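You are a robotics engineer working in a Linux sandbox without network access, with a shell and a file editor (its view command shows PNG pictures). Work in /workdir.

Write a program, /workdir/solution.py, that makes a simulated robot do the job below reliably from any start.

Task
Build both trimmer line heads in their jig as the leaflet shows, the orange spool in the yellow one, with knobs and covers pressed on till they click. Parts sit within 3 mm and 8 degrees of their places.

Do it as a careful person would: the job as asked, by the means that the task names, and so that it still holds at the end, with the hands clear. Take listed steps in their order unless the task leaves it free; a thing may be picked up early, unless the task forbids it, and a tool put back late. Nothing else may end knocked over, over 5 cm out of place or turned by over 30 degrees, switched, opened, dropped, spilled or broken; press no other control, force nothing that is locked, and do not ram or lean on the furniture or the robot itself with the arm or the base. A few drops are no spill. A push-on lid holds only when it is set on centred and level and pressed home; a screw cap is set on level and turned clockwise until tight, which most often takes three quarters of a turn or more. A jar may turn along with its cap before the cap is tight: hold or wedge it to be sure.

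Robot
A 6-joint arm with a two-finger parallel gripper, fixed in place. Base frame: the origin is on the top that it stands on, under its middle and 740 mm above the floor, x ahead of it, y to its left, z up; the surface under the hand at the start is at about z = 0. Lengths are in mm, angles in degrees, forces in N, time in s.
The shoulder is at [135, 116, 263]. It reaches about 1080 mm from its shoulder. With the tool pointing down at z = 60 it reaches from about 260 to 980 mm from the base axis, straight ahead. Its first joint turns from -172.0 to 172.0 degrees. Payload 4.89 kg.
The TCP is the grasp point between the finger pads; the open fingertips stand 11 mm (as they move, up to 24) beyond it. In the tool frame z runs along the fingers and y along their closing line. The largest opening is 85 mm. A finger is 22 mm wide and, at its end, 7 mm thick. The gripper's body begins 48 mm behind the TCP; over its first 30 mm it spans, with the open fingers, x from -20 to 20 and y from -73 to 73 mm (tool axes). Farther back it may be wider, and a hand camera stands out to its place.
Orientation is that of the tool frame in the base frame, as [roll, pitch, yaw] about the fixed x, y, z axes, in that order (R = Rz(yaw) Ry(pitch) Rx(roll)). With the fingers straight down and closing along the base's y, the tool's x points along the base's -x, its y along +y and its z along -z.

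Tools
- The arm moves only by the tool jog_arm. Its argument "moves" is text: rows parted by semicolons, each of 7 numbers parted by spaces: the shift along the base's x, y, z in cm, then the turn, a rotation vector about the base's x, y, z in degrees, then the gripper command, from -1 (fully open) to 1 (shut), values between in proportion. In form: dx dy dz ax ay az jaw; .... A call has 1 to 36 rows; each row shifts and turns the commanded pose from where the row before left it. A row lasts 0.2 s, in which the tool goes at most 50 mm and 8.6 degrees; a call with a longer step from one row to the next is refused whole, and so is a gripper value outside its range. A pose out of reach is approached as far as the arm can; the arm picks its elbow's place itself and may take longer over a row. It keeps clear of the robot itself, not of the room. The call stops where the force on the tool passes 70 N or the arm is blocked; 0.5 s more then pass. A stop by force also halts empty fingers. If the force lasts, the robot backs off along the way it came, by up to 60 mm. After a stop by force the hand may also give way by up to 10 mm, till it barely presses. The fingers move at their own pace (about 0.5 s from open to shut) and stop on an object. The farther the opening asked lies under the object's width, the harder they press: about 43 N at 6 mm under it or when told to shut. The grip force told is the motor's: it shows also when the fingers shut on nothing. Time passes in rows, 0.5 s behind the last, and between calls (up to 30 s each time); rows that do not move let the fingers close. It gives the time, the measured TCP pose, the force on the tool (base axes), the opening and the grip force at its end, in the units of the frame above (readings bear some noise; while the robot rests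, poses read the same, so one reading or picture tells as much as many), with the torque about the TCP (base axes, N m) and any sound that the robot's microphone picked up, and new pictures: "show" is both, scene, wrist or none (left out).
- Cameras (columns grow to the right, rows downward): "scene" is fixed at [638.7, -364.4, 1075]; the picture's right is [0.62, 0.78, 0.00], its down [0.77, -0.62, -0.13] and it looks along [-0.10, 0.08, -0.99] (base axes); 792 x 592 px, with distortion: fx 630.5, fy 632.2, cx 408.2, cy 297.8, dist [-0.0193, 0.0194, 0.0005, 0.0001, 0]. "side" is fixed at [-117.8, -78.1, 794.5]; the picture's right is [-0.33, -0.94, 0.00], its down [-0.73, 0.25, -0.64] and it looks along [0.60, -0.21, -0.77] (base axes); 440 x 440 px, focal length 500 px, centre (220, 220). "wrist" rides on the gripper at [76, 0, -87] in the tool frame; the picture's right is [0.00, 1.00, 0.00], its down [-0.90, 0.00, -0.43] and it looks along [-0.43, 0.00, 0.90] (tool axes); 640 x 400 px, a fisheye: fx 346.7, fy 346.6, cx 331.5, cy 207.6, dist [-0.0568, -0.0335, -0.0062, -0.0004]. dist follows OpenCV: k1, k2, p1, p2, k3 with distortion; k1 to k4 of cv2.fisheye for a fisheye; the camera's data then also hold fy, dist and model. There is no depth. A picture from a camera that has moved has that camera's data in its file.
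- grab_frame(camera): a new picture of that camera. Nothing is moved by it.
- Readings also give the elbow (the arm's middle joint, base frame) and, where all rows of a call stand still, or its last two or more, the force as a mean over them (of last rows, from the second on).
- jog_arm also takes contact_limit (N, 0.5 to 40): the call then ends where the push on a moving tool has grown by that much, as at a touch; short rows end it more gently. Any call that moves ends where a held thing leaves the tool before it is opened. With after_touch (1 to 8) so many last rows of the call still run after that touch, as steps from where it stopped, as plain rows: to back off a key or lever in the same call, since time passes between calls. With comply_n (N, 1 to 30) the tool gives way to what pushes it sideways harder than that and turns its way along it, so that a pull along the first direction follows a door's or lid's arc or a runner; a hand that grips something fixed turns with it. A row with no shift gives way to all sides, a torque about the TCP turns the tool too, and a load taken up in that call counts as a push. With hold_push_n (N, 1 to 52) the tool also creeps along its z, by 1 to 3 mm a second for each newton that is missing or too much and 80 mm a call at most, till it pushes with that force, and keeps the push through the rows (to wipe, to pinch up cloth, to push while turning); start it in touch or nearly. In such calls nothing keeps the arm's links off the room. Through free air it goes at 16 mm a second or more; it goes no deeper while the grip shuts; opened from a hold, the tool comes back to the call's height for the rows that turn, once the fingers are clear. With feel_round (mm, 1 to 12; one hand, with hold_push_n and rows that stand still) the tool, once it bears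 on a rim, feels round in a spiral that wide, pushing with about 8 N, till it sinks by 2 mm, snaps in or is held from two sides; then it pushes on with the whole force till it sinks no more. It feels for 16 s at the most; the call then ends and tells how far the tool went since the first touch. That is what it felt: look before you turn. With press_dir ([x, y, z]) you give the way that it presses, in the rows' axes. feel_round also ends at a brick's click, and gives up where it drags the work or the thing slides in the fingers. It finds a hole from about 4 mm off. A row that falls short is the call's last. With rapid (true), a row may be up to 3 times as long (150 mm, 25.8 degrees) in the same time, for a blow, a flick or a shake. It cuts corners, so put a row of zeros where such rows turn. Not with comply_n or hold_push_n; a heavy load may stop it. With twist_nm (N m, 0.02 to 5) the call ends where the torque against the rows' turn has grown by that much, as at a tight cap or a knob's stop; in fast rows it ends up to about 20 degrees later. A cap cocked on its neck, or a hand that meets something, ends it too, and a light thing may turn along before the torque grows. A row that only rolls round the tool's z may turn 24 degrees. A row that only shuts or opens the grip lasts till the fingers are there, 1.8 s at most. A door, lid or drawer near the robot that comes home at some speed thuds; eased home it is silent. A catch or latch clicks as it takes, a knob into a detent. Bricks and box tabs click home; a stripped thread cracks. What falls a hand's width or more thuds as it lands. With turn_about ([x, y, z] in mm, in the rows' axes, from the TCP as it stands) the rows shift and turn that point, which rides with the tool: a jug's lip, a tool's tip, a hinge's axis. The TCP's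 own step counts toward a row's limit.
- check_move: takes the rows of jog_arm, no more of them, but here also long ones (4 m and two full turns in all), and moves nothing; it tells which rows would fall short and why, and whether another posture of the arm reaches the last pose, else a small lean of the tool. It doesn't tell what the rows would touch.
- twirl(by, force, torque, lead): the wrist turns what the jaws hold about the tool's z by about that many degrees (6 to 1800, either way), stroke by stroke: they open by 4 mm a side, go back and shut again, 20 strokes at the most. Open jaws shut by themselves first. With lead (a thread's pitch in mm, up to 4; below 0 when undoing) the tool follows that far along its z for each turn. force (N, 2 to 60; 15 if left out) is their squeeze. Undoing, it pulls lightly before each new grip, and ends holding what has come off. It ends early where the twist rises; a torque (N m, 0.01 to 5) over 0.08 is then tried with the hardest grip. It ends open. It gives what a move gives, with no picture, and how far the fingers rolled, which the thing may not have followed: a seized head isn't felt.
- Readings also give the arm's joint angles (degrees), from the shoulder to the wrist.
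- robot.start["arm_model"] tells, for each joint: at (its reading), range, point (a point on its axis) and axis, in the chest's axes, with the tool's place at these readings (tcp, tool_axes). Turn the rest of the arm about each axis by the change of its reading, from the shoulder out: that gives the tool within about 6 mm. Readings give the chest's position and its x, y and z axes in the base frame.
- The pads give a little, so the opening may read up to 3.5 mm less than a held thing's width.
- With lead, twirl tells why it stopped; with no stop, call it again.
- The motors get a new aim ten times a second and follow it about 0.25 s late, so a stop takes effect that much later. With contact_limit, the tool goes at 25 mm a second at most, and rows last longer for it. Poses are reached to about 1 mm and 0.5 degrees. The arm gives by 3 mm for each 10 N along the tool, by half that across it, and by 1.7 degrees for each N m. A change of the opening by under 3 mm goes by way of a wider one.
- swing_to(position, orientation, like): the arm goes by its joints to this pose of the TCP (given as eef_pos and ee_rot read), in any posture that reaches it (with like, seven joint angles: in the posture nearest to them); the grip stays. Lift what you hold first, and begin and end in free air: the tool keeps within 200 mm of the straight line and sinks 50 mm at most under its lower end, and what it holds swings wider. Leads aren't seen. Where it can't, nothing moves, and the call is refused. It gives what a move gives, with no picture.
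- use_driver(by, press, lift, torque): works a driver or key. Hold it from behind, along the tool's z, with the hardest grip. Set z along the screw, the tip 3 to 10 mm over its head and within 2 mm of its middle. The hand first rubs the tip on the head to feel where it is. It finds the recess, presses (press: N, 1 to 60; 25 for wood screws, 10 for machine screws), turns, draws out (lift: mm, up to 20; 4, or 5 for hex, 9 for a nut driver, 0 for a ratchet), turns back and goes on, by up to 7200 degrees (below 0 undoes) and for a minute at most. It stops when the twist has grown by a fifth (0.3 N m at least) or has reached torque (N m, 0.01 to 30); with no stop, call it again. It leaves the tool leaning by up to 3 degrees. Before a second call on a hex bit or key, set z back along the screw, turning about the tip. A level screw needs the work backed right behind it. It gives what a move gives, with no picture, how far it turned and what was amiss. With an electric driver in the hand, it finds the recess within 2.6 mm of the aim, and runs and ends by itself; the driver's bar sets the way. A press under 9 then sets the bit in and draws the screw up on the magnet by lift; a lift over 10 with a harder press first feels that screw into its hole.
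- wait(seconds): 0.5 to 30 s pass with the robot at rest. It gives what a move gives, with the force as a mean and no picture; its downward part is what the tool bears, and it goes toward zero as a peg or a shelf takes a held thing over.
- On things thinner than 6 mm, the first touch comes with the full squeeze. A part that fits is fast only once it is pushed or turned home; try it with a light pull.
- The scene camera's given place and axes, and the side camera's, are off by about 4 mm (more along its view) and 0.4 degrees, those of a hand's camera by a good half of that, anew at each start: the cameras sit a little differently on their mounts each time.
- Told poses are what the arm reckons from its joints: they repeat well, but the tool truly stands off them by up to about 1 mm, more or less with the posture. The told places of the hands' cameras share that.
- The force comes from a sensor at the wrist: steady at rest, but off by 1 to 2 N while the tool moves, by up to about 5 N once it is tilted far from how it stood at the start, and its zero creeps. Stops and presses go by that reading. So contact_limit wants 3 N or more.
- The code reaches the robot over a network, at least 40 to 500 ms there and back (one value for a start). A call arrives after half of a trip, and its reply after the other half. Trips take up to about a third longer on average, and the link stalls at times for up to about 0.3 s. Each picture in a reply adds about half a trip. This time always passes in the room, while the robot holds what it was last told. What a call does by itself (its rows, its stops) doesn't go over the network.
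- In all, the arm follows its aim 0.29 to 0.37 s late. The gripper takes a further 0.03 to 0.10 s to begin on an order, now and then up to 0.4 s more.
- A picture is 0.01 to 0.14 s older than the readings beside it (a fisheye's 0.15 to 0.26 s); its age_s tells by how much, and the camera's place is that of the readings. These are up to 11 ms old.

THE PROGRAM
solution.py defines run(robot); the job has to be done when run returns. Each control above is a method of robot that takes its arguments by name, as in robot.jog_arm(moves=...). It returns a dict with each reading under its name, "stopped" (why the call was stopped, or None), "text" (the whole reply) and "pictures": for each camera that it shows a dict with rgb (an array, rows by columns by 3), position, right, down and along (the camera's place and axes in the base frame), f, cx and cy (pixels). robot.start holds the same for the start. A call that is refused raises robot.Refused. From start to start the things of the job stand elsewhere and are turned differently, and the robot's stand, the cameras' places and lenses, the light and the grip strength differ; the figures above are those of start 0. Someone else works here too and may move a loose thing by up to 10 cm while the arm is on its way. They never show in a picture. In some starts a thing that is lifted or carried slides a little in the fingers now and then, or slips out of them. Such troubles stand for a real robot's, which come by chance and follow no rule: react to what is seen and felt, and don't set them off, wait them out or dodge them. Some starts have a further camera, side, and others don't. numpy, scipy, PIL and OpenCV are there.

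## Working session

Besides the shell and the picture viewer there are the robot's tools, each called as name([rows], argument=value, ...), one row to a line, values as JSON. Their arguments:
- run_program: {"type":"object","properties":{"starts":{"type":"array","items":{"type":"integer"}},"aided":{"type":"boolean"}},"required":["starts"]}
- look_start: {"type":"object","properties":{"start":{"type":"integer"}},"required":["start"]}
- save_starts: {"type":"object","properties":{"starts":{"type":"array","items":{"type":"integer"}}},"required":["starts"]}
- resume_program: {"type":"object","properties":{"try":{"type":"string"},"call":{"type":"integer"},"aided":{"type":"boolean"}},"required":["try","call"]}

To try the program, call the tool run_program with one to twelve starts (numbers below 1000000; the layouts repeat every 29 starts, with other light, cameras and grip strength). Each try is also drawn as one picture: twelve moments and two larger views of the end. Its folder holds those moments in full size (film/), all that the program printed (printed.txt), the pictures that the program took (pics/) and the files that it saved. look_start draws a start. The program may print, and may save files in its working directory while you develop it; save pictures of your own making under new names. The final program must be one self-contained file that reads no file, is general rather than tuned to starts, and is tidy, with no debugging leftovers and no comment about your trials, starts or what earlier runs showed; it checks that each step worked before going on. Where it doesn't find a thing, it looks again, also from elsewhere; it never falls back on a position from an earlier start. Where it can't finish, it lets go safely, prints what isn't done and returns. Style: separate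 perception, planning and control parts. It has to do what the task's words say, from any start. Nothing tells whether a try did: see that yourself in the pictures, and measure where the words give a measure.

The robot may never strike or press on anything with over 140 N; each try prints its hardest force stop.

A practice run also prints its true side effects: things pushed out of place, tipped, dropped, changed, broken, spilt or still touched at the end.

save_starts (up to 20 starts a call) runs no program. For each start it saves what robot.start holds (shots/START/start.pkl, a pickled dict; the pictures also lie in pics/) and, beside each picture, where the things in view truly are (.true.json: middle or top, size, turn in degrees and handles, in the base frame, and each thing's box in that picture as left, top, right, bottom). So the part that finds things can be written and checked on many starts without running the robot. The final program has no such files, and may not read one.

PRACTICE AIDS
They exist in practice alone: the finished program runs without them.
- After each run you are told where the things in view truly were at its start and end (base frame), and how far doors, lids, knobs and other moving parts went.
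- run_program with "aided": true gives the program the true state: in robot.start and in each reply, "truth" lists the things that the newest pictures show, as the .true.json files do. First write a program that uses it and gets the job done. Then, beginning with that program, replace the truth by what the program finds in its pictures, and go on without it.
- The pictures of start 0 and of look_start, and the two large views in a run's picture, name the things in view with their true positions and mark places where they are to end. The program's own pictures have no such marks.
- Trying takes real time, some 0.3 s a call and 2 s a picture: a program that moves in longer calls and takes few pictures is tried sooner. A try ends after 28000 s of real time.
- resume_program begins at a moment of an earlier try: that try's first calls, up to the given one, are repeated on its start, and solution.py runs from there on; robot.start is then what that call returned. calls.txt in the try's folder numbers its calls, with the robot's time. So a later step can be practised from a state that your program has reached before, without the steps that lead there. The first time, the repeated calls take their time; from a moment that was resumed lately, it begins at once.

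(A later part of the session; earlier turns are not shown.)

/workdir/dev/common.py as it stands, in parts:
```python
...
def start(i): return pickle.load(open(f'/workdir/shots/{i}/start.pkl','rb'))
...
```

View /workdir/v/a.png

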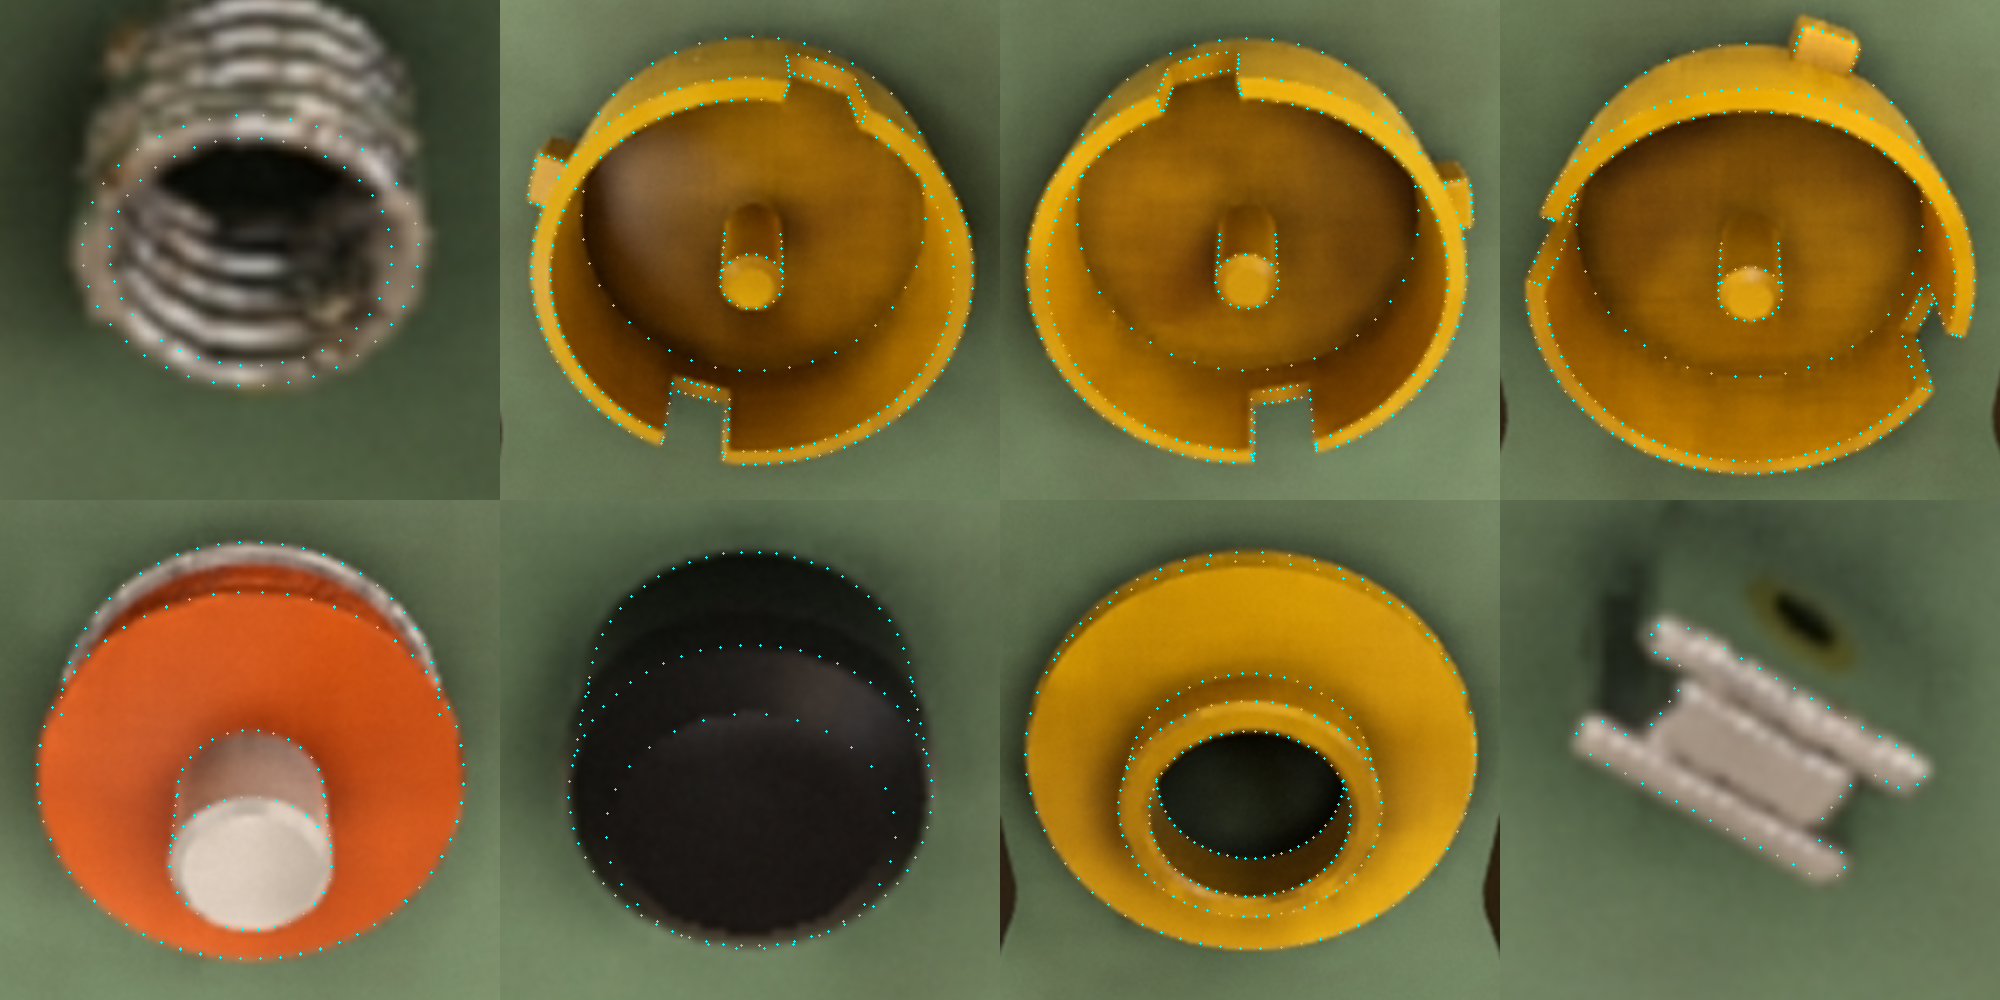

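```bash
mkdir -p /workdir/src && cd /workdir/src && cat > 00_head.py <<'EOF'
"""Builds two trimmer line heads in their jig, in the order of the leaflet.

The file has five parts: geometry, perception (pictures to poses), planning (poses to
clear grasps and paths), control (paths to robot calls) and the job itself.
Lengths are in mm, angles in degrees, forces in N; a pose is a 4 x 4 matrix.
"""
import itertools
from dataclasses import dataclass, field

import cv2
import numpy as np
from scipy.spatial.transform import Rotation


class Trouble(Exception):
    """A step did not work out; the text tells what was seen or felt."""


# ======================================================================================
# Geometry
# ======================================================================================

UP = np.array([0.0, 0.0, 1.0])


def pose(xyz=(0, 0, 0), turn=(0, 0, 0)):
    """The pose with that origin and that rotation vector."""
    result = np.eye(4)
    result[:3, :3] = Rotation.from_rotvec(np.asarray(turn, float), degrees=True).as_matrix()
    result[:3, 3] = xyz
    return result


def upright(x, y, z=0.0, yaw=0.0):
    return pose((x, y, z), (0, 0, yaw))


def inverse(frame):
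    result = np.eye(4)
    result[:3, :3] = frame[:3, :3].T
    result[:3, 3] = -frame[:3, 3] @ frame[:3, :3]
    return result


def apply(frame, points):
    return np.asarray(points, float) @ frame[:3, :3].T + frame[:3, 3]


def shifted(frame, by):
    result = frame.copy()
    result[:3, 3] += by
    return result


def turn_between(first, second):
    """The rotation vector, in base axes, that turns the first pose into the second."""
    return Rotation.from_matrix(second[:3, :3] @ first[:3, :3].T).as_rotvec(degrees=True)


def yaw_of(frame):
    return np.degrees(np.arctan2(frame[1, 0], frame[0, 0]))


def tilt_of(frame):
    return np.degrees(np.arccos(np.clip(frame[2, 2], -1, 1)))


def wrap(angle, period=360.0):
    return (angle + period / 2) % period - period / 2


def heading(angle):
    return np.array([np.cos(np.radians(angle)), np.sin(np.radians(angle)), 0.0])


def length(vectors):
    return np.linalg.norm(vectors, axis=-1)


def unit(vectors):
    return vectors / (length(vectors)[..., None] + 1e-12)


def apart(first, second):
    """The level distance between two poses."""
    return length(first[:2, 3] - second[:2, 3])


def hand_pose(xyz, yaw, lean=0.0):
    """The tool pointing down with its camera towards yaw; lean tips it about its closing line."""
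    return pose(xyz, (0, 0, yaw)) @ pose(turn=(180, 0, 0)) @ pose(turn=(0, lean, 0))


def fingertip(opening):
    """How far the fingertips stand beyond the TCP: they swing forward as they close."""
    return np.sqrt(57.0 ** 2 - (opening / 2 - 5.5) ** 2) - 32.6


EOF
cat > 30_control.py <<'EOF'
# ======================================================================================
# Control
# ======================================================================================

FULL_OPENING = 85.0


class Arm:
    """Sends paths to the robot and keeps track of the pose that it was last told."""

    ROWS_PER_CALL = 36
    LAST_STEP = 3.5    # a short last row brings the arm closest to its aim

    def __init__(self, robot):
        self.robot = robot
        self.reading = robot.start
        self.aim = self.tool
        self.jaw = -1.0

    @property
    def tool(self):
        result = pose(self.reading["eef_pos"])
        result[:3, :3] = Rotation.from_euler("xyz", self.reading["ee_rot"], degrees=True).as_matrix()
        return result

    @property
    def opening(self):
        return self.reading["opening"]

    @property
    def force(self):
        return np.array(self.reading.get("mean force", self.reading["force"]))

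    def follow(self, poses, **options):
        """Runs one row to each pose. Returns why the arm stopped early, or None."""
        for first in range(0, len(poses), self.ROWS_PER_CALL):
            rows = []
            for goal in poses[first:first + self.ROWS_PER_CALL]:
                step = [*(goal[:3, 3] - self.aim[:3, 3]) / 10, *turn_between(self.aim, goal), self.jaw]
                rows.append(" ".join(f"{value:.4f}" for value in step))
                self.aim = goal
            self.reading = self.robot.jog_arm(moves="; ".join(rows), **options)
            if self.reading["stopped"]:
                self.aim = self.tool
                return self.reading["stopped"]
        return None

    def line(self, goal, step=40.0, **options):
        """Goes straight to the goal, in rows of at most step mm."""
        return self.follow(straight(self.aim, goal, step), **options)

    def settle(self, goal, tolerance=0.2):
        """Brings the tool exactly to a nearby goal, in short steps from above."""
        for _ in range(4):
            above = shifted(goal, self.LAST_STEP * UP)
            stopped = self.follow(straight(self.aim, above, 20.0) + [goal, goal])
            if stopped:
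                return stopped
            miss = length(self.tool[:3, 3] - goal[:3, 3])
            if miss < tolerance and length(turn_between(self.tool, goal)) < 0.25:
                break
            self.aim = self.tool
        return None

    def set_opening(self, opening):
        self.jaw = float(np.clip(1 - 2 * opening / FULL_OPENING, -1, 1))
        return self.follow([self.aim])

    def picture(self, camera="wrist"):
        return self.robot.grab_frame(camera=camera)["pictures"][camera]


EOF
cat > ../dev/exp1.py <<'EOF'
import sys, json, pickle
def straight(start, goal, step):
    shift, turn = goal[:3, 3] - start[:3, 3], turn_between(start, goal)
    count = int(max(1, np.ceil(length(shift) / step), np.ceil(length(turn) / 8.0)))
    return [shifted(pose(turn=turn*k/count) @ shifted(start,-start[:3,3]), start[:3,3]+shift*k/count) for k in range(1,count+1)]
F=open('log.txt','w')
def log(*a): print(*a,file=F,flush=True)
def run(robot):
    a=Arm(robot); N=[0]
    def st(tag):
        r=a.reading; extra={k:v for k,v in r.items() if k not in ('text','pictures','truth','clock','eef_pos','ee_rot','force','mean force','ft_torque','opening','grasp_force','joint angles','elbow','chest position','chest axes') and v is not None and 'joints allow' not in k}
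        log(tag,r['clock'],'aim',a.aim[:3,3].round(1),'pos',r['eef_pos'],r['ee_rot'],'F',r['force'],'o',r['opening'],r['grasp_force'],extra)
    def pic(tag,name=None):
        a.follow([a.aim],show='wrist'); N[0]+=1
        log(' pic',N[0],tag,[(t['name'],t['centre'],t['yaw'],t['tilt'],t['foot_top_z']) for t in a.reading['truth'] if name and t['name']==name and np.hypot(*(np.array(t['centre'][:2])-a.tool[:2,3]))<60])
    def go(p,yaw,z=130):
        y0=yaw_of(a.aim)%360; p0=a.aim[:3,3].copy()
        P=straight(a.aim,hand_pose((p0[0],p0[1],z),y0),40)
        n=int(max(1,np.ceil(abs(yaw-y0)/8),np.ceil(np.hypot(p[0]-p0[0],p[1]-p0[1])/40)))
        P+=[hand_pose((p0[0]+(p[0]-p0[0])*k/n,p0[1]+(p[1]-p0[1])*k/n,z),y0+(yaw-y0)*k/n) for k in range(1,n+1)]
        a.follow(P); st(' go'); a.settle(hand_pose(p,yaw)); st(' settle')
    go((520,-130,200),180,z=260)
    go((620,-160,45),180)
    for o in (85,50,20,0):
        a.set_opening(o); a.line(hand_pose((620,-160,5),180),3,contact_limit=4); st('touch %d'%o); log(a.reading['text']) if o==85 else 0
        a.settle(hand_pose((620,-160,45),180)); st(' settle')
    C=np.array([500.47+67.9,-249.0])
    def job(name,xy,yaw,grip,tip,top,txy,tyaw,mouth,seat,limit=8,press=0):
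        log('=====',name)
        a.set_opening(min(85,grip+14)); zt=tip+fingertip(grip)
        go((*xy,top+10+fingertip(grip)),yaw); pic('hover',name)
        a.line(hand_pose((*xy,zt),yaw),4,contact_limit=5); st('down')
        a.set_opening(0); st('shut'); pic('shut',name)
        a.settle(hand_pose((*xy,zt+40),yaw)); pic('lifted',name)
        go((*txy,zt+mouth+4),tyaw); pic('over',name)
        a.line(hand_pose((*txy,zt+seat),tyaw),3,contact_limit=limit); st('insert'); log('  foot z',a.tool[2,3]-zt); pic('in',name)
        for k in range(press):
            a.line(shifted(a.aim,-1.5*UP),2); st('press'); log('  foot z',a.tool[2,3]-zt)
            if a.force[2]>40: break
        a.set_opening(grip+7); st('open')
        a.line(shifted(a.aim,30*UP),10); pic('after',name)
    job('yellow housing',(874.9,-311.5),191.8,12,10,34,C,180.15,17,8)
    job('line eyelet',(576.9,-119.8),176.6,11,4,16,C+[39.15,0],90.15,44.3,20)
    job('line eyelet',(725.3,-218.0),153,11,4,16,C-[39.15,0],90.15,44.3,20)
    job('coil spring',(698.8,-267.9),180,18,4,16,C,180,38.3,11)
    job('orange line spool',(474.46,-85.8),180,20,24,40,C,180,44.3,11)
    job('bump knob',(649.85,-60.6),180,33,7,24,C,180,72,30,press=12)
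    job('yellow cover',(674.95,-397.2),180,48,8,19,C,180,72,30,press=12)
    for y in (180,100): go((*C,100),y); pic('end')
EOF
cat 00_head.py 30_control.py ../dev/exp1.py > ../solution.py
```

```text
(no output)
```

run_program(starts=[29], aided=true)

```text
start 29: the program ran to its end; ended at 379 s after 235 calls; force stops 0; side effects: none; picture: runs/007_start29/film.png
truly, at the start (base frame, mm): line eyelet middle [576.0, -121.0, 8.0], turned 86.0 degrees; line eyelet middle [725.0, -219.0, 8.0], turned -117.0 degrees; yellow housing middle [875.0, -312.0, 17.0], turned -168.0 degrees; coil spring middle [699.0, -269.0, 8.0], turned 117.0 degrees; orange line spool middle [474.0, -87.0, 20.0], turned -105.0 degrees; line eyelet middle [383.0, -90.0, 8.0], turned 94.0 degrees; line eyelet middle [291.0, -318.0, 8.0], turned 54.0 degrees; red housing middle [351.0, -4.0, 17.0], turned -68.0 degrees; coil spring middle [203.0, -310.0, 8.0], turned -123.0 degrees; green line spool middle [289.0, -228.0, 20.0], turned 178.0 degrees; bump knob middle [650.0, -62.0, 12.0], turned -64.0 degrees; yellow cover middle [675.0, -398.0, 10.0], turned -80.0 degrees; bump knob middle [252.0, -363.0, 12.0], turned -90.0 degrees; red cover middle [532.0, -375.0, 10.0], turned -50.0 degrees; line head leaflet middle [383.0, -565.0, 133.0], turned -177.0 degrees
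truly, at the end (base frame, mm): line eyelet middle [608.0, -250.0, 31.0], turned 0.0 degrees; line eyelet middle [527.0, -252.0, 48.0], turned -170.0 degrees; yellow housing middle [569.0, -250.0, 27.0], turned -180.0 degrees; coil spring middle [569.0, -250.0, 22.0], turned 110.0 degrees; orange line spool middle [569.0, -250.0, 38.0], turned -105.0 degrees; line eyelet middle [383.0, -90.0, 8.0], turned 94.0 degrees; line eyelet middle [291.0, -318.0, 8.0], turned 54.0 degrees; red housing middle [351.0, -4.0, 17.0], turned -68.0 degrees; coil spring middle [203.0, -310.0, 8.0], turned -123.0 degrees; green line spool middle [289.0, -228.0, 20.0], turned 178.0 degrees; bump knob middle [681.0, -119.0, 12.0], turned -64.0 degrees; yellow cover middle [571.0, -250.0, 58.0], turned -76.0 degrees; bump knob middle [252.0, -363.0, 12.0], turned -90.0 degrees; red cover middle [532.0, -375.0, 10.0], turned -50.0 degrees; line head leaflet middle [383.0, -565.0, 133.0], turned -177.0 degrees
```

```bash
cd /workdir; grep -v '^ go' runs/007_start29/log.txt | cut -c1-260
```

```text
 settle 9.5 aim [ 520.4 -129.7  199.8] pos [520.4, -129.7, 199.8] [180.0, 0.0, -180.0] F [0.1, -0.8, 0.4] o 85.1 0.1 {}
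 settle 16.8 aim [ 620. -160.   45.] pos [620.0, -160.1, 45.1] [180.0, 0.0, -180.0] F [0.3, -0.4, 0.0] o 85.1 0.1 {}
touch 85 20.8 aim [ 620.3 -160.2   20.7] pos [620.3, -160.2, 20.7] [-179.9, 0.0, -180.0] F [0.3, -0.3, 1.0] o 85.1 0.0 {'stopped': "stopped in row 11: the force on the tool changed by as much as was asked; the commanded pose now lies on the row's line, as far 
clock: 20.8
eef_pos: [620.3, -160.2, 20.7]
ee_rot: [-179.9, 0.0, -180.0]
force: [0.3, -0.3, 1.0]
ft_torque: [0.07, 0.06, 0.0]
opening: 85.1
grasp_force: 0.0
joint angles: [-29.2, 38.1, 0.0, 110.4, 148.7, 90.1, -29.2]
elbow: [292.9, -122.0, 597.0]
joints allow a turn about the tool's z of: [200.0, -140.0]
chest position: [0.2, -0.1, 263.2]
chest axes: [[1.0, 0.0, 0.0], [0.0, 1.0, 0.0], [0.0, 0.0, 1.0]]
stopped in row 11: the force on the tool changed by as much as was asked; the commanded pose now lies on the row's line, as far along as the tool got
 settle 27.1 aim [ 620.  -159.7   44.7] pos [620.0, -159.7, 44.7] [180.0, 0.0, -180.0] F [0.6, 0.1, 0.2] o 85.1 0.1 {}
touch 50 30.3 aim [ 620.2 -159.9   34.3] pos [620.2, -159.9, 34.3] [-179.9, 0.0, -180.0] F [0.0, 0.9, 1.8] o 50.0 0.0 {'stopped': "stopped in row 6: the force on the tool changed by as much as was asked; the commanded pose now lies on the row's line, as far al
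 settle 36.4 aim [ 619.8 -160.2   44.8] pos [619.8, -160.2, 44.8] [180.0, 0.0, -180.0] F [0.9, 0.0, 0.2] o 50.0 0.1 {}
touch 20 40.1 aim [ 620.  -160.3   28.5] pos [620.0, -160.3, 28.5] [180.0, 0.0, -180.0] F [0.1, 0.5, 0.6] o 20.0 0.1 {'stopped': "stopped in row 8: the force on the tool changed by as much as was asked; the commanded pose now lies on the row's line, as far alo
 settle 46.3 aim [ 620.7 -159.9   45.5] pos [620.7, -159.9, 45.5] [180.0, 0.0, -180.0] F [0.4, -0.2, 0.0] o 20.0 0.1 {}
touch 0 50.3 aim [ 620.1 -159.3   24. ] pos [620.1, -159.3, 24.0] [180.0, 0.0, -180.0] F [0.4, 0.4, 1.1] o 0.0 27.4 {'stopped': "stopped in row 10: the force on the tool changed by as much as was asked; the commanded pose now lies on the row's line, as far alo
 settle 53.6 aim [ 620. -160.   45.] pos [620.1, -160.1, 44.9] [180.0, 0.0, -180.0] F [0.8, -0.2, 0.0] o 0.0 27.0 {}
===== yellow housing
 settle 64.4 aim [ 874.7 -311.6   68.5] pos [874.7, -311.6, 68.5] [180.0, -0.4, -168.2] F [0.5, 0.5, 0.1] o 25.9 0.1 {}
 pic 1 hover [('yellow housing', [875.0, -312.0, 17.0], -168.0, 0, [0.0, 34.0])]
down 68.4 aim [ 874.9 -311.5   34.4] pos [874.8, -312.0, 33.9] [179.9, 0.1, -168.2] F [0.6, 0.3, 0.5] o 25.9 0.1 {}
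shut 69.7 aim [ 874.9 -311.5   34.4] pos [874.8, -311.9, 33.8] [179.9, 0.1, -168.2] F [0.6, 0.3, 0.6] o 11.8 35.1 {}
 pic 2 shut [('yellow housing', [875.0, -312.0, 17.0], -168.0, 0, [0.0, 34.0])]
 pic 3 lifted [('yellow housing', [874.0, -311.0, 58.0], -168.0, 0, [41.0, 75.0])]
 settle 85.2 aim [ 568.6 -248.9   55.2] pos [568.6, -248.9, 55.2] [-179.9, 0.3, -179.7] F [0.2, -0.1, -0.3] o 11.8 34.4 {}
 pic 4 over [('yellow housing', [568.0, -249.0, 38.0], -180.0, 0, [21.0, 56.0])]
insert 88.3 aim [ 568.5 -249.6   46.5] pos [568.5, -249.6, 46.5] [-179.9, 0.1, -179.8] F [1.1, -1.0, 0.4] o 11.8 34.9 {'stopped': "stopped in row 5: the force on the tool changed by as much as was asked; the commanded pose now lies on the row's line, as far al
  foot z 12.102193024643483
 pic 5 in [('yellow housing', [568.0, -250.0, 30.0], -180.0, 1, [12.0, 47.0])]
open 90.8 aim [ 568.5 -249.6   46.5] pos [568.4, -248.9, 46.5] [-179.9, 0.2, -179.8] F [0.4, -0.3, 0.7] o 18.9 0.0 {}
 pic 6 after [('yellow housing', [568.0, -250.0, 29.0], 180.0, 2, [10.0, 47.0])]
===== line eyelet
 settle 103.7 aim [ 577.  -119.9   50.3] pos [577.0, -119.9, 50.3] [179.7, 0.0, 176.7] F [0.9, 0.0, 0.0] o 24.8 0.0 {}
 pic 7 hover [('line eyelet', [576.0, -121.0, 8.0], 86.0, 0, [0.0, 17.0])]
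down 107.0 aim [ 576.9 -119.8   28.4] pos [577.2, -119.3, 28.8] [179.7, 0.0, 176.7] F [0.2, 0.5, -0.2] o 24.8 0.0 {}
shut 108.3 aim [ 576.9 -119.8   28.4] pos [577.1, -119.2, 28.7] [-179.8, 0.1, 176.7] F [0.4, 0.1, 0.4] o 11.1 34.5 {}
 pic 8 shut [('line eyelet', [576.0, -119.0, 8.0], 87.0, 1, [0.0, 17.0])]
 pic 9 lifted [('line eyelet', [576.0, -120.0, 48.0], 87.0, 1, [39.0, 56.0])]
 settle 127.2 aim [ 607.2 -249.5   76.8] pos [607.2, -249.5, 76.8] [179.9, 0.0, 90.3] F [0.2, 0.0, 0.1] o 11.1 35.0 {}
 pic 10 over [('line eyelet', [607.0, -249.0, 57.0], 0.0, 0, [48.0, 65.0])]
insert 131.5 aim [ 607.6 -249.3   51.8] pos [607.6, -249.3, 51.8] [179.9, 0.0, 90.3] F [0.6, -0.9, 1.2] o 11.1 34.8 {'stopped': "stopped in row 10: the force on the tool changed by as much as was asked; the commanded pose now lies on the row's line, as far alo
  foot z 23.4
 pic 11 in [('line eyelet', [607.0, -248.0, 31.0], 0.0, 1, [23.0, 40.0])]
open 134.1 aim [ 607.6 -249.3   51.8] pos [607.2, -248.2, 51.6] [179.9, 0.1, 90.3] F [0.6, 0.0, 0.4] o 18.5 0.1 {}
 pic 12 after [('line eyelet', [607.0, -249.0, 31.0], 0.0, 0, [23.0, 40.0])]
===== line eyelet
 settle 147.7 aim [ 725.5 -217.7   50.6] pos [725.5, -217.7, 50.6] [180.0, -0.3, 153.1] F [0.6, 0.1, 0.1] o 25.2 0.1 {}
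 pic 13 hover [('line eyelet', [725.0, -219.0, 8.0], -117.0, 0, [0.0, 17.0])]
down 151.0 aim [ 725.3 -218.    28.4] pos [725.7, -217.8, 28.0] [180.0, -0.3, 153.1] F [0.5, 0.2, 0.0] o 25.2 0.1 {}
shut 152.3 aim [ 725.3 -218.    28.4] pos [725.6, -217.9, 27.9] [179.6, 0.1, 153.1] F [0.3, 0.3, 0.2] o 11.5 34.7 {}
 pic 14 shut [('line eyelet', [725.0, -218.0, 8.0], -117.0, 1, [0.0, 17.0])]
 pic 15 lifted [('line eyelet', [726.0, -218.0, 49.0], -117.0, 1, [40.0, 57.0])]
 settle 170.6 aim [ 529.3 -248.6   76. ] pos [529.3, -248.6, 76.0] [-179.6, -0.2, 90.3] F [0.4, -0.7, 0.2] o 11.1 34.8 {}
 pic 16 over [('line eyelet', [529.0, -248.0, 57.0], -180.0, 1, [48.0, 65.0])]
insert 173.5 aim [ 529.5 -248.6   71.6] pos [529.5, -248.6, 71.6] [-179.6, -0.2, 90.3] F [0.6, 0.1, 0.1] o 11.1 35.2 {'stopped': "stopped in row 4: the force on the tool changed by as much as was asked; the commanded pose now lies on the row's line, as far alo
  foot z 43.199999999999996
 pic 17 in [('line eyelet', [529.0, -248.0, 52.0], -180.0, 1, [44.0, 61.0])]
open 176.0 aim [ 529.5 -248.6   71.6] pos [529.4, -248.5, 71.6] [-179.5, -0.2, 90.3] F [0.6, 0.3, -0.5] o 18.5 0.0 {}
 pic 18 after [('line eyelet', [529.0, -252.0, 48.0], -179.0, 43, [35.0, 60.0])]
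===== coil spring
 settle 190.2 aim [ 698.6 -268.    51. ] pos [698.6, -268.0, 51.0] [-180.0, 0.0, 180.0] F [0.1, 0.1, 0.7] o 32.6 0.0 {}
 pic 19 hover [('coil spring', [699.0, -269.0, 8.0], 117.0, 0, [0.0, 16.0])]
down 193.6 aim [ 698.8 -267.9   28.3] pos [698.7, -268.0, 27.7] [179.9, 0.0, 180.0] F [-0.1, -0.1, 0.8] o 32.6 0.0 {}
shut 194.9 aim [ 698.8 -267.9   28.3] pos [698.7, -267.9, 27.6] [179.9, 0.0, 180.0] F [0.3, -0.1, 0.4] o 18.9 35.5 {}
 pic 20 shut [('coil spring', [699.0, -268.0, 8.0], 116.0, 0, [0.0, 16.0])]
 pic 21 lifted [('coil spring', [699.0, -268.0, 49.0], 116.0, 1, [41.0, 57.0])]
 settle 212.4 aim [ 568.1 -248.6   70.4] pos [568.1, -248.6, 70.4] [179.9, 0.0, -180.0] F [1.1, -0.2, 0.7] o 18.5 34.7 {}
 pic 22 over [('coil spring', [568.0, -248.0, 51.0], 110.0, 0, [43.0, 59.0])]
insert 216.7 aim [ 568.4 -249.    39.3] pos [568.5, -248.9, 41.5] [-179.7, 0.1, 180.0] F [-0.9, 0.0, 5.0] o 18.5 34.4 {}
  foot z 13.207557619662701
 pic 23 in [('coil spring', [569.0, -249.0, 22.0], 110.0, 0, [14.0, 30.0])]
open 219.9 aim [ 568.4 -249.    39.3] pos [568.5, -248.9, 41.5] [-179.6, 0.1, 180.0] F [0.1, -0.4, 0.7] o 25.5 0.0 {}
 pic 24 after [('coil spring', [569.0, -249.0, 22.0], 110.0, 0, [14.0, 30.0])]
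===== orange line spool
 settle 229.7 aim [474.5 -85.8  74.2] pos [474.4, -85.8, 74.3] [179.9, -0.1, -180.0] F [0.4, 0.5, 0.4] o 34.4 0.0 {}
 pic 25 hover [('orange line spool', [474.0, -87.0, 20.0], -105.0, 0, [0.0, 40.0])]
down 233.2 aim [474.5 -85.8  48.2] pos [474.5, -85.9, 48.0] [179.9, 0.0, -180.0] F [0.8, -0.1, -0.2] o 34.4 0.1 {}
shut 234.6 aim [474.5 -85.8  48.2] pos [474.5, -85.9, 48.2] [180.0, 0.0, -180.0] F [0.4, 0.7, 0.9] o 19.6 35.1 {}
 pic 26 shut [('orange line spool', [474.0, -86.0, 20.0], -105.0, 0, [0.0, 40.0])]
 pic 27 lifted [('orange line spool', [474.0, -86.0, 60.0], -105.0, 0, [40.0, 80.0])]
 settle 247.5 aim [ 568.4 -249.    96.5] pos [568.5, -249.1, 96.6] [179.9, 0.0, 180.0] F [1.1, -0.3, -0.4] o 19.6 34.9 {}
 pic 28 over [('orange line spool', [568.0, -249.0, 69.0], -105.0, 0, [48.0, 89.0])]
insert 252.1 aim [ 568.  -249.2   66.2] pos [568.0, -249.2, 66.2] [179.9, 0.0, 180.0] F [0.6, -0.6, 1.6] o 19.6 34.5 {'stopped': "stopped in row 13: the force on the tool changed by as much as was asked; the commanded pose now lies on the row's line, as far al
  foot z 17.97790922537257
 pic 29 in [('orange line spool', [568.0, -249.0, 38.0], -105.0, 0, [18.0, 58.0])]
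open 254.6 aim [ 568.  -249.2   66.2] pos [568.0, -249.1, 66.1] [179.9, 0.0, 180.0] F [0.7, 0.0, 0.8] o 27.8 0.1 {}
 pic 30 after [('orange line spool', [568.0, -249.0, 38.0], -105.0, 0, [18.0, 58.0])]
===== bump knob
 settle 267.6 aim [650.3 -60.6  57. ] pos [650.3, -60.6, 57.0] [179.9, 0.0, 180.0] F [0.0, -0.2, 0.4] o 47.7 0.1 {}
 pic 31 hover []
down 271.1 aim [649.8 -60.6  30.3] pos [649.6, -60.7, 30.6] [-179.6, 0.1, 180.0] F [0.6, 0.1, 0.3] o 47.7 0.1 {}
shut 272.7 aim [649.8 -60.6  30.3] pos [649.6, -60.7, 30.6] [-179.6, 0.1, 180.0] F [0.8, 0.0, 0.3] o 0.0 25.4 {}
 pic 32 shut []
 pic 33 lifted []
 settle 284.3 aim [ 568.4 -249.   106.3] pos [568.5, -249.1, 106.4] [179.9, -0.1, -180.0] F [0.5, 0.1, 0.3] o 0.0 25.4 {}
 pic 34 over []
insert 288.5 aim [ 568.5 -249.4   81.7] pos [568.5, -249.4, 81.7] [179.9, 0.0, -180.0] F [0.3, 0.0, 0.9] o 0.0 25.6 {'stopped': "stopped in row 11: the force on the tool changed by as much as was asked; the commanded pose now lies on the row's line, as far alo
  foot z 51.37147418356175
 pic 35 in []
press 290.9 aim [ 568.5 -249.4   80.2] pos [568.6, -249.4, 81.7] [179.9, -0.1, -180.0] F [-0.7, 1.0, 5.0] o 0.0 24.9 {}
  foot z 51.37147418356175
press 292.0 aim [ 568.5 -249.4   78.7] pos [568.6, -249.5, 81.7] [179.9, -0.1, -180.0] F [-1.4, 1.3, 8.1] o 0.0 25.1 {}
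  foot z 51.37147418356175
press 293.1 aim [ 568.5 -249.4   77.2] pos [568.7, -249.5, 81.7] [179.9, -0.1, -180.0] F [-1.9, 2.1, 10.7] o 0.0 24.9 {}
  foot z 51.37147418356175
press 294.2 aim [ 568.5 -249.4   75.7] pos [568.8, -249.6, 81.7] [179.9, -0.1, -180.0] F [-3.0, 2.9, 15.9] o 0.0 25.4 {}
  foot z 51.37147418356175
press 295.4 aim [ 568.5 -249.4   74.2] pos [568.9, -249.7, 81.7] [179.9, -0.1, -180.0] F [-3.4, 3.6, 18.5] o 0.0 24.4 {}
  foot z 51.37147418356175
press 296.5 aim [ 568.5 -249.4   72.7] pos [569.1, -249.5, 81.8] [179.9, -0.1, -180.0] F [-4.7, 4.5, 22.9] o 0.0 25.0 {}
  foot z 51.471474183561746
press 297.6 aim [ 568.5 -249.4   71.2] pos [569.2, -249.5, 81.8] [-179.9, -0.1, 179.9] F [-4.8, 2.3, 24.2] o 0.0 25.0 {}
  foot z 51.471474183561746
press 298.7 aim [ 568.5 -249.4   69.7] pos [569.2, -249.6, 81.8] [-179.9, -0.1, 179.9] F [-5.9, 2.9, 29.3] o 0.0 25.0 {}
  foot z 51.471474183561746
press 299.8 aim [ 568.5 -249.4   68.2] pos [569.3, -249.6, 81.8] [-179.9, -0.1, 179.8] F [-6.6, 3.5, 32.1] o 0.0 24.9 {}
  foot z 51.471474183561746
press 300.9 aim [ 568.5 -249.4   66.7] pos [569.2, -249.7, 81.7] [-179.9, 0.1, 179.8] F [-4.8, 4.5, 36.2] o 0.0 24.9 {}
  foot z 51.37147418356175
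press 302.0 aim [ 568.5 -249.4   65.2] pos [569.5, -249.8, 81.7] [-179.9, -0.1, 179.8] F [-7.2, 4.5, 39.3] o 0.0 24.8 {}
  foot z 51.37147418356175
press 303.1 aim [ 568.5 -249.4   63.7] pos [569.4, -249.9, 81.7] [-179.9, 0.0, 179.8] F [-6.5, 5.8, 43.7] o 0.0 24.8 {}
  foot z 51.37147418356175
open 305.3 aim [ 568.5 -249.4   63.7] pos [569.3, -249.9, 81.9] [-179.9, 0.0, 179.8] F [0.5, 0.0, 0.2] o 40.0 0.0 {}
 pic 36 after []
===== yellow cover
 settle 318.1 aim [ 675.  -397.4   50.4] pos [675.0, -397.4, 50.4] [179.8, 0.0, -179.9] F [-0.1, 0.9, -0.1] o 62.2 0.0 {}
 pic 37 hover [('yellow cover', [675.0, -398.0, 10.0], -80.0, 0, [0.0, 19.0])]
down 321.5 aim [ 675.  -397.2   29.3] pos [675.4, -397.6, 29.2] [179.8, 0.0, -179.9] F [0.5, 0.6, 0.6] o 62.2 0.1 {}
shut 323.5 aim [ 675.  -397.2   29.3] pos [675.3, -397.5, 29.3] [179.8, 0.0, -179.9] F [0.4, -0.4, 0.0] o 47.4 34.4 {}
 pic 38 shut [('yellow cover', [675.0, -397.0, 10.0], -79.0, 0, [0.0, 19.0])]
 pic 39 lifted [('yellow cover', [675.0, -397.0, 50.0], -79.0, 0, [40.0, 59.0])]
 settle 336.4 aim [ 568.2 -249.1  105.4] pos [568.2, -249.1, 105.4] [179.8, -0.1, -179.9] F [0.0, 0.1, -0.3] o 46.2 33.1 {}
 pic 40 over [('yellow cover', [568.0, -249.0, 86.0], -75.0, 0, [76.0, 96.0])]
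insert 340.2 aim [ 568.1 -249.3   87.6] pos [568.1, -249.3, 87.6] [-179.7, 0.1, -179.9] F [-0.5, 0.0, -0.3] o 46.2 32.9 {'stopped': "stopped in row 9: the force on the tool changed by as much as was asked; the commanded pose now lies on the row's line, as far 
  foot z 58.285716178363266
 pic 41 in [('yellow cover', [568.0, -250.0, 68.0], -75.0, 2, [57.0, 80.0])]
press 342.6 aim [ 568.1 -249.3   86.1] pos [568.4, -249.6, 87.0] [-179.7, -0.1, -179.9] F [-0.2, 0.1, 2.6] o 46.2 32.6 {}
  foot z 57.68571617836327
press 343.7 aim [ 568.1 -249.3   84.6] pos [568.2, -249.1, 86.7] [-179.6, -0.3, -179.8] F [-0.5, -1.4, 4.0] o 46.2 33.2 {}
  foot z 57.385716178363275
press 344.8 aim [ 568.1 -249.3   83.1] pos [568.1, -249.4, 86.4] [-179.6, -0.5, -179.9] F [-0.9, 0.6, 6.5] o 46.2 32.5 {}
  foot z 57.08571617836328
press 345.9 aim [ 568.1 -249.3   81.6] pos [568.0, -249.8, 86.0] [-179.6, -0.6, -180.0] F [-1.6, 0.7, 9.5] o 46.2 32.7 {}
  foot z 56.68571617836327
press 347.0 aim [ 568.1 -249.3   80.1] pos [568.4, -249.9, 85.0] [-179.6, -0.7, 180.0] F [-1.6, 1.1, 11.2] o 46.2 32.8 {}
  foot z 55.68571617836327
press 348.1 aim [ 568.1 -249.3   78.6] pos [568.3, -249.8, 83.8] [-179.5, -0.8, -179.9] F [-2.4, -0.1, 11.7] o 46.2 33.0 {}
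  foot z 54.48571617836327
press 349.2 aim [ 568.1 -249.3   77.1] pos [568.2, -249.3, 81.3] [-179.6, -0.5, -179.9] F [0.2, 1.0, 9.8] o 46.2 32.7 {}
  foot z 51.98571617836327
press 350.4 aim [ 568.1 -249.3   75.6] pos [568.6, -249.7, 81.1] [-179.6, -0.7, -180.0] F [-0.6, 1.6, 12.1] o 46.2 33.0 {}
  foot z 51.785716178363266
press 351.5 aim [ 568.1 -249.3   74.1] pos [569.0, -249.4, 80.4] [-179.5, -0.7, -179.9] F [-0.9, -0.3, 12.9] o 46.2 33.1 {}
  foot z 51.08571617836328
press 352.6 aim [ 568.1 -249.3   72.6] pos [569.5, -249.6, 79.9] [-179.5, -0.7, -179.9] F [-0.7, -0.5, 15.5] o 46.2 33.3 {}
  foot z 50.58571617836328
press 353.7 aim [ 568.1 -249.3   71.1] pos [569.4, -249.6, 79.9] [-179.5, -0.6, -179.9] F [0.6, 0.4, 18.7] o 46.2 32.7 {}
  foot z 50.58571617836328
press 354.8 aim [ 568.1 -249.3   69.6] pos [569.7, -249.8, 79.7] [-179.5, -0.6, -180.0] F [0.9, 1.9, 22.7] o 46.2 33.1 {}
  foot z 50.385716178363275
open 357.0 aim [ 568.1 -249.3   69.6] pos [570.2, -249.5, 80.6] [-179.5, -0.7, -180.0] F [-0.4, -0.1, 0.2] o 55.5 0.1 {}
 pic 42 after [('yellow cover', [571.0, -250.0, 58.0], -76.0, 12, [38.0, 78.0])]
 settle 367.4 aim [ 569.1 -248.9   99.8] pos [569.1, -248.9, 99.8] [179.8, -0.1, -180.0] F [0.6, 0.2, 0.4] o 55.5 0.0 {}
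 pic 43 end []
 settle 377.9 aim [ 568.3 -248.9  100.3] pos [568.3, -248.9, 100.3] [-179.9, 0.2, 100.1] F [0.0, 0.5, 0.4] o 55.5 0.0 {}
 pic 44 end []
```

```bash
cd /workdir/src; cat > ../dev/exp2.py <<'EOF'
def straight(start, goal, step):
    shift, turn = goal[:3, 3] - start[:3, 3], turn_between(start, goal)
    count = int(max(1, np.ceil(length(shift) / step), np.ceil(length(turn) / 8.0)))
    return [shifted(pose(turn=turn*k/count) @ shifted(start,-start[:3,3]), start[:3,3]+shift*k/count) for k in range(1,count+1)]
F=open('log.txt','w')
def log(*a): print(*a,file=F,flush=True)
def run(robot):
    a=Arm(robot); rng=np.random.default_rng(1)
    def st(tag): log(tag,*(a.tool[:3,3]-a.aim[:3,3]).round(2),*turn_between(a.aim,a.tool).round(2))
    a.line(shifted(a.aim,[0,0,330-a.aim[2,3]])); a.line(hand_pose((480,-200,330),180)); a.line(hand_pose((480,-200,130),180))
    def rel(g,xyz=(0,0,0),t=(0,0,0)): return shifted(pose(turn=t)@shifted(g,-g[:3,3]),g[:3,3]+xyz)
    for k in range(4):
        for mode in range(6):
            g=hand_pose((480+rng.uniform(-30,30),-200+rng.uniform(-30,30),130),180+rng.uniform(-12,12))
            a.line(g); st('big')
            if mode==0: a.follow([rel(g,(0,0,3.5)),g,g])
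            if mode==1: a.follow([rel(g,(0,0,10)),g,g])
            if mode==2: a.follow([rel(g,t=(0,0,3)),g,g])
            if mode==3: a.follow([rel(g,t=(0,0,8)),g,g])
            if mode==4: a.follow([rel(g,(0,0,4),(2,2,2)),g,g])
            if mode==5: a.follow([g,g,g])
            st('mode%d'%mode)
            if mode==4:
                a.line(rel(g,(0,0,-10)),3); st('slow3')
                a.line(rel(g,(0,0,-20)),3,contact_limit=6); st('guard')
EOF
cat 00_head.py 30_control.py ../dev/exp2.py > ../solution.py
```

```text
(no output)
```

run_program(starts=[29,3])

```text
start 29: the program ran to its end; ended at 86 s after 59 calls; force stops 0; side effects: none; picture: runs/008_start29/film.png
truly, at the start (base frame, mm): line eyelet middle [576.0, -121.0, 8.0], turned 86.0 degrees; line eyelet middle [725.0, -219.0, 8.0], turned -117.0 degrees; yellow housing middle [875.0, -312.0, 17.0], turned -168.0 degrees; coil spring middle [699.0, -269.0, 8.0], turned 117.0 degrees; orange line spool middle [474.0, -87.0, 20.0], turned -105.0 degrees; line eyelet middle [383.0, -90.0, 8.0], turned 94.0 degrees; line eyelet middle [291.0, -318.0, 8.0], turned 54.0 degrees; red housing middle [351.0, -4.0, 17.0], turned -68.0 degrees; coil spring middle [203.0, -310.0, 8.0], turned -123.0 degrees; green line spool middle [289.0, -228.0, 20.0], turned 178.0 degrees; bump knob middle [650.0, -62.0, 12.0], turned -64.0 degrees; yellow cover middle [675.0, -398.0, 10.0], turned -80.0 degrees; bump knob middle [252.0, -363.0, 12.0], turned -90.0 degrees; red cover middle [532.0, -375.0, 10.0], turned -50.0 degrees; line head leaflet middle [383.0, -565.0, 133.0], turned -177.0 degrees
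truly, at the end (base frame, mm): line eyelet middle [576.0, -121.0, 8.0], turned 86.0 degrees; line eyelet middle [725.0, -219.0, 8.0], turned -117.0 degrees; yellow housing middle [875.0, -312.0, 17.0], turned -168.0 degrees; coil spring middle [699.0, -269.0, 8.0], turned 117.0 degrees; orange line spool middle [474.0, -87.0, 20.0], turned -105.0 degrees; line eyelet middle [383.0, -90.0, 8.0], turned 94.0 degrees; line eyelet middle [291.0, -318.0, 8.0], turned 54.0 degrees; red housing middle [351.0, -4.0, 17.0], turned -68.0 degrees; coil spring middle [203.0, -310.0, 8.0], turned -123.0 degrees; green line spool middle [289.0, -228.0, 20.0], turned 178.0 degrees; bump knob middle [650.0, -62.0, 12.0], turned -64.0 degrees; yellow cover middle [675.0, -398.0, 10.0], turned -80.0 degrees; bump knob middle [252.0, -363.0, 12.0], turned -90.0 degrees; red cover middle [532.0, -375.0, 10.0], turned -50.0 degrees; line head leaflet middle [383.0, -565.0, 133.0], turned -177.0 degrees

start 3: the program ran to its end; ended at 70 s after 59 calls; force stops 0; side effects: none; picture: runs/008_start3/film.png
truly, at the start (base frame, mm): line eyelet middle [642.0, -182.0, 8.0], turned 14.0 degrees; line eyelet middle [558.0, -187.0, 8.0], turned -13.0 degrees; yellow housing middle [758.0, -56.0, 17.0], turned -67.0 degrees; coil spring middle [822.0, -321.0, 8.0], turned 6.0 degrees; orange line spool middle [915.0, -240.0, 20.0], turned 31.0 degrees; line eyelet middle [249.0, -191.0, 8.0], turned 39.0 degrees; line eyelet middle [156.0, -338.0, 8.0], turned -166.0 degrees; red housing middle [355.0, -284.0, 17.0], turned -144.0 degrees; coil spring middle [218.0, -301.0, 8.0], turned 2.0 degrees; green line spool middle [466.0, -144.0, 20.0], turned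 57.0 degrees; bump knob middle [901.0, -472.0, 12.0], turned 39.0 degrees; yellow cover middle [762.0, -418.0, 10.0], turned 24.0 degrees; bump knob middle [262.0, -473.0, 12.0], turned -102.0 degrees; red cover middle [422.0, -438.0, 10.0], turned -156.0 degrees
truly, at the end (base frame, mm): line eyelet middle [642.0, -182.0, 8.0], turned 14.0 degrees; line eyelet middle [558.0, -187.0, 8.0], turned -13.0 degrees; yellow housing middle [758.0, -56.0, 17.0], turned -67.0 degrees; coil spring middle [822.0, -321.0, 8.0], turned 6.0 degrees; orange line spool middle [915.0, -240.0, 20.0], turned 31.0 degrees; line eyelet middle [249.0, -191.0, 8.0], turned 39.0 degrees; line eyelet middle [156.0, -338.0, 8.0], turned -166.0 degrees; red housing middle [355.0, -284.0, 17.0], turned -144.0 degrees; coil spring middle [218.0, -301.0, 8.0], turned 2.0 degrees; green line spool middle [466.0, -144.0, 20.0], turned 57.0 degrees; bump knob middle [901.0, -472.0, 12.0], turned 39.0 degrees; yellow cover middle [762.0, -418.0, 10.0], turned 24.0 degrees; bump knob middle [262.0, -473.0, 12.0], turned -102.0 degrees; red cover middle [422.0, -438.0, 10.0], turned -156.0 degrees; line head leaflet middle [547.0, -628.0, 133.0], turned -179.0 degrees
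```

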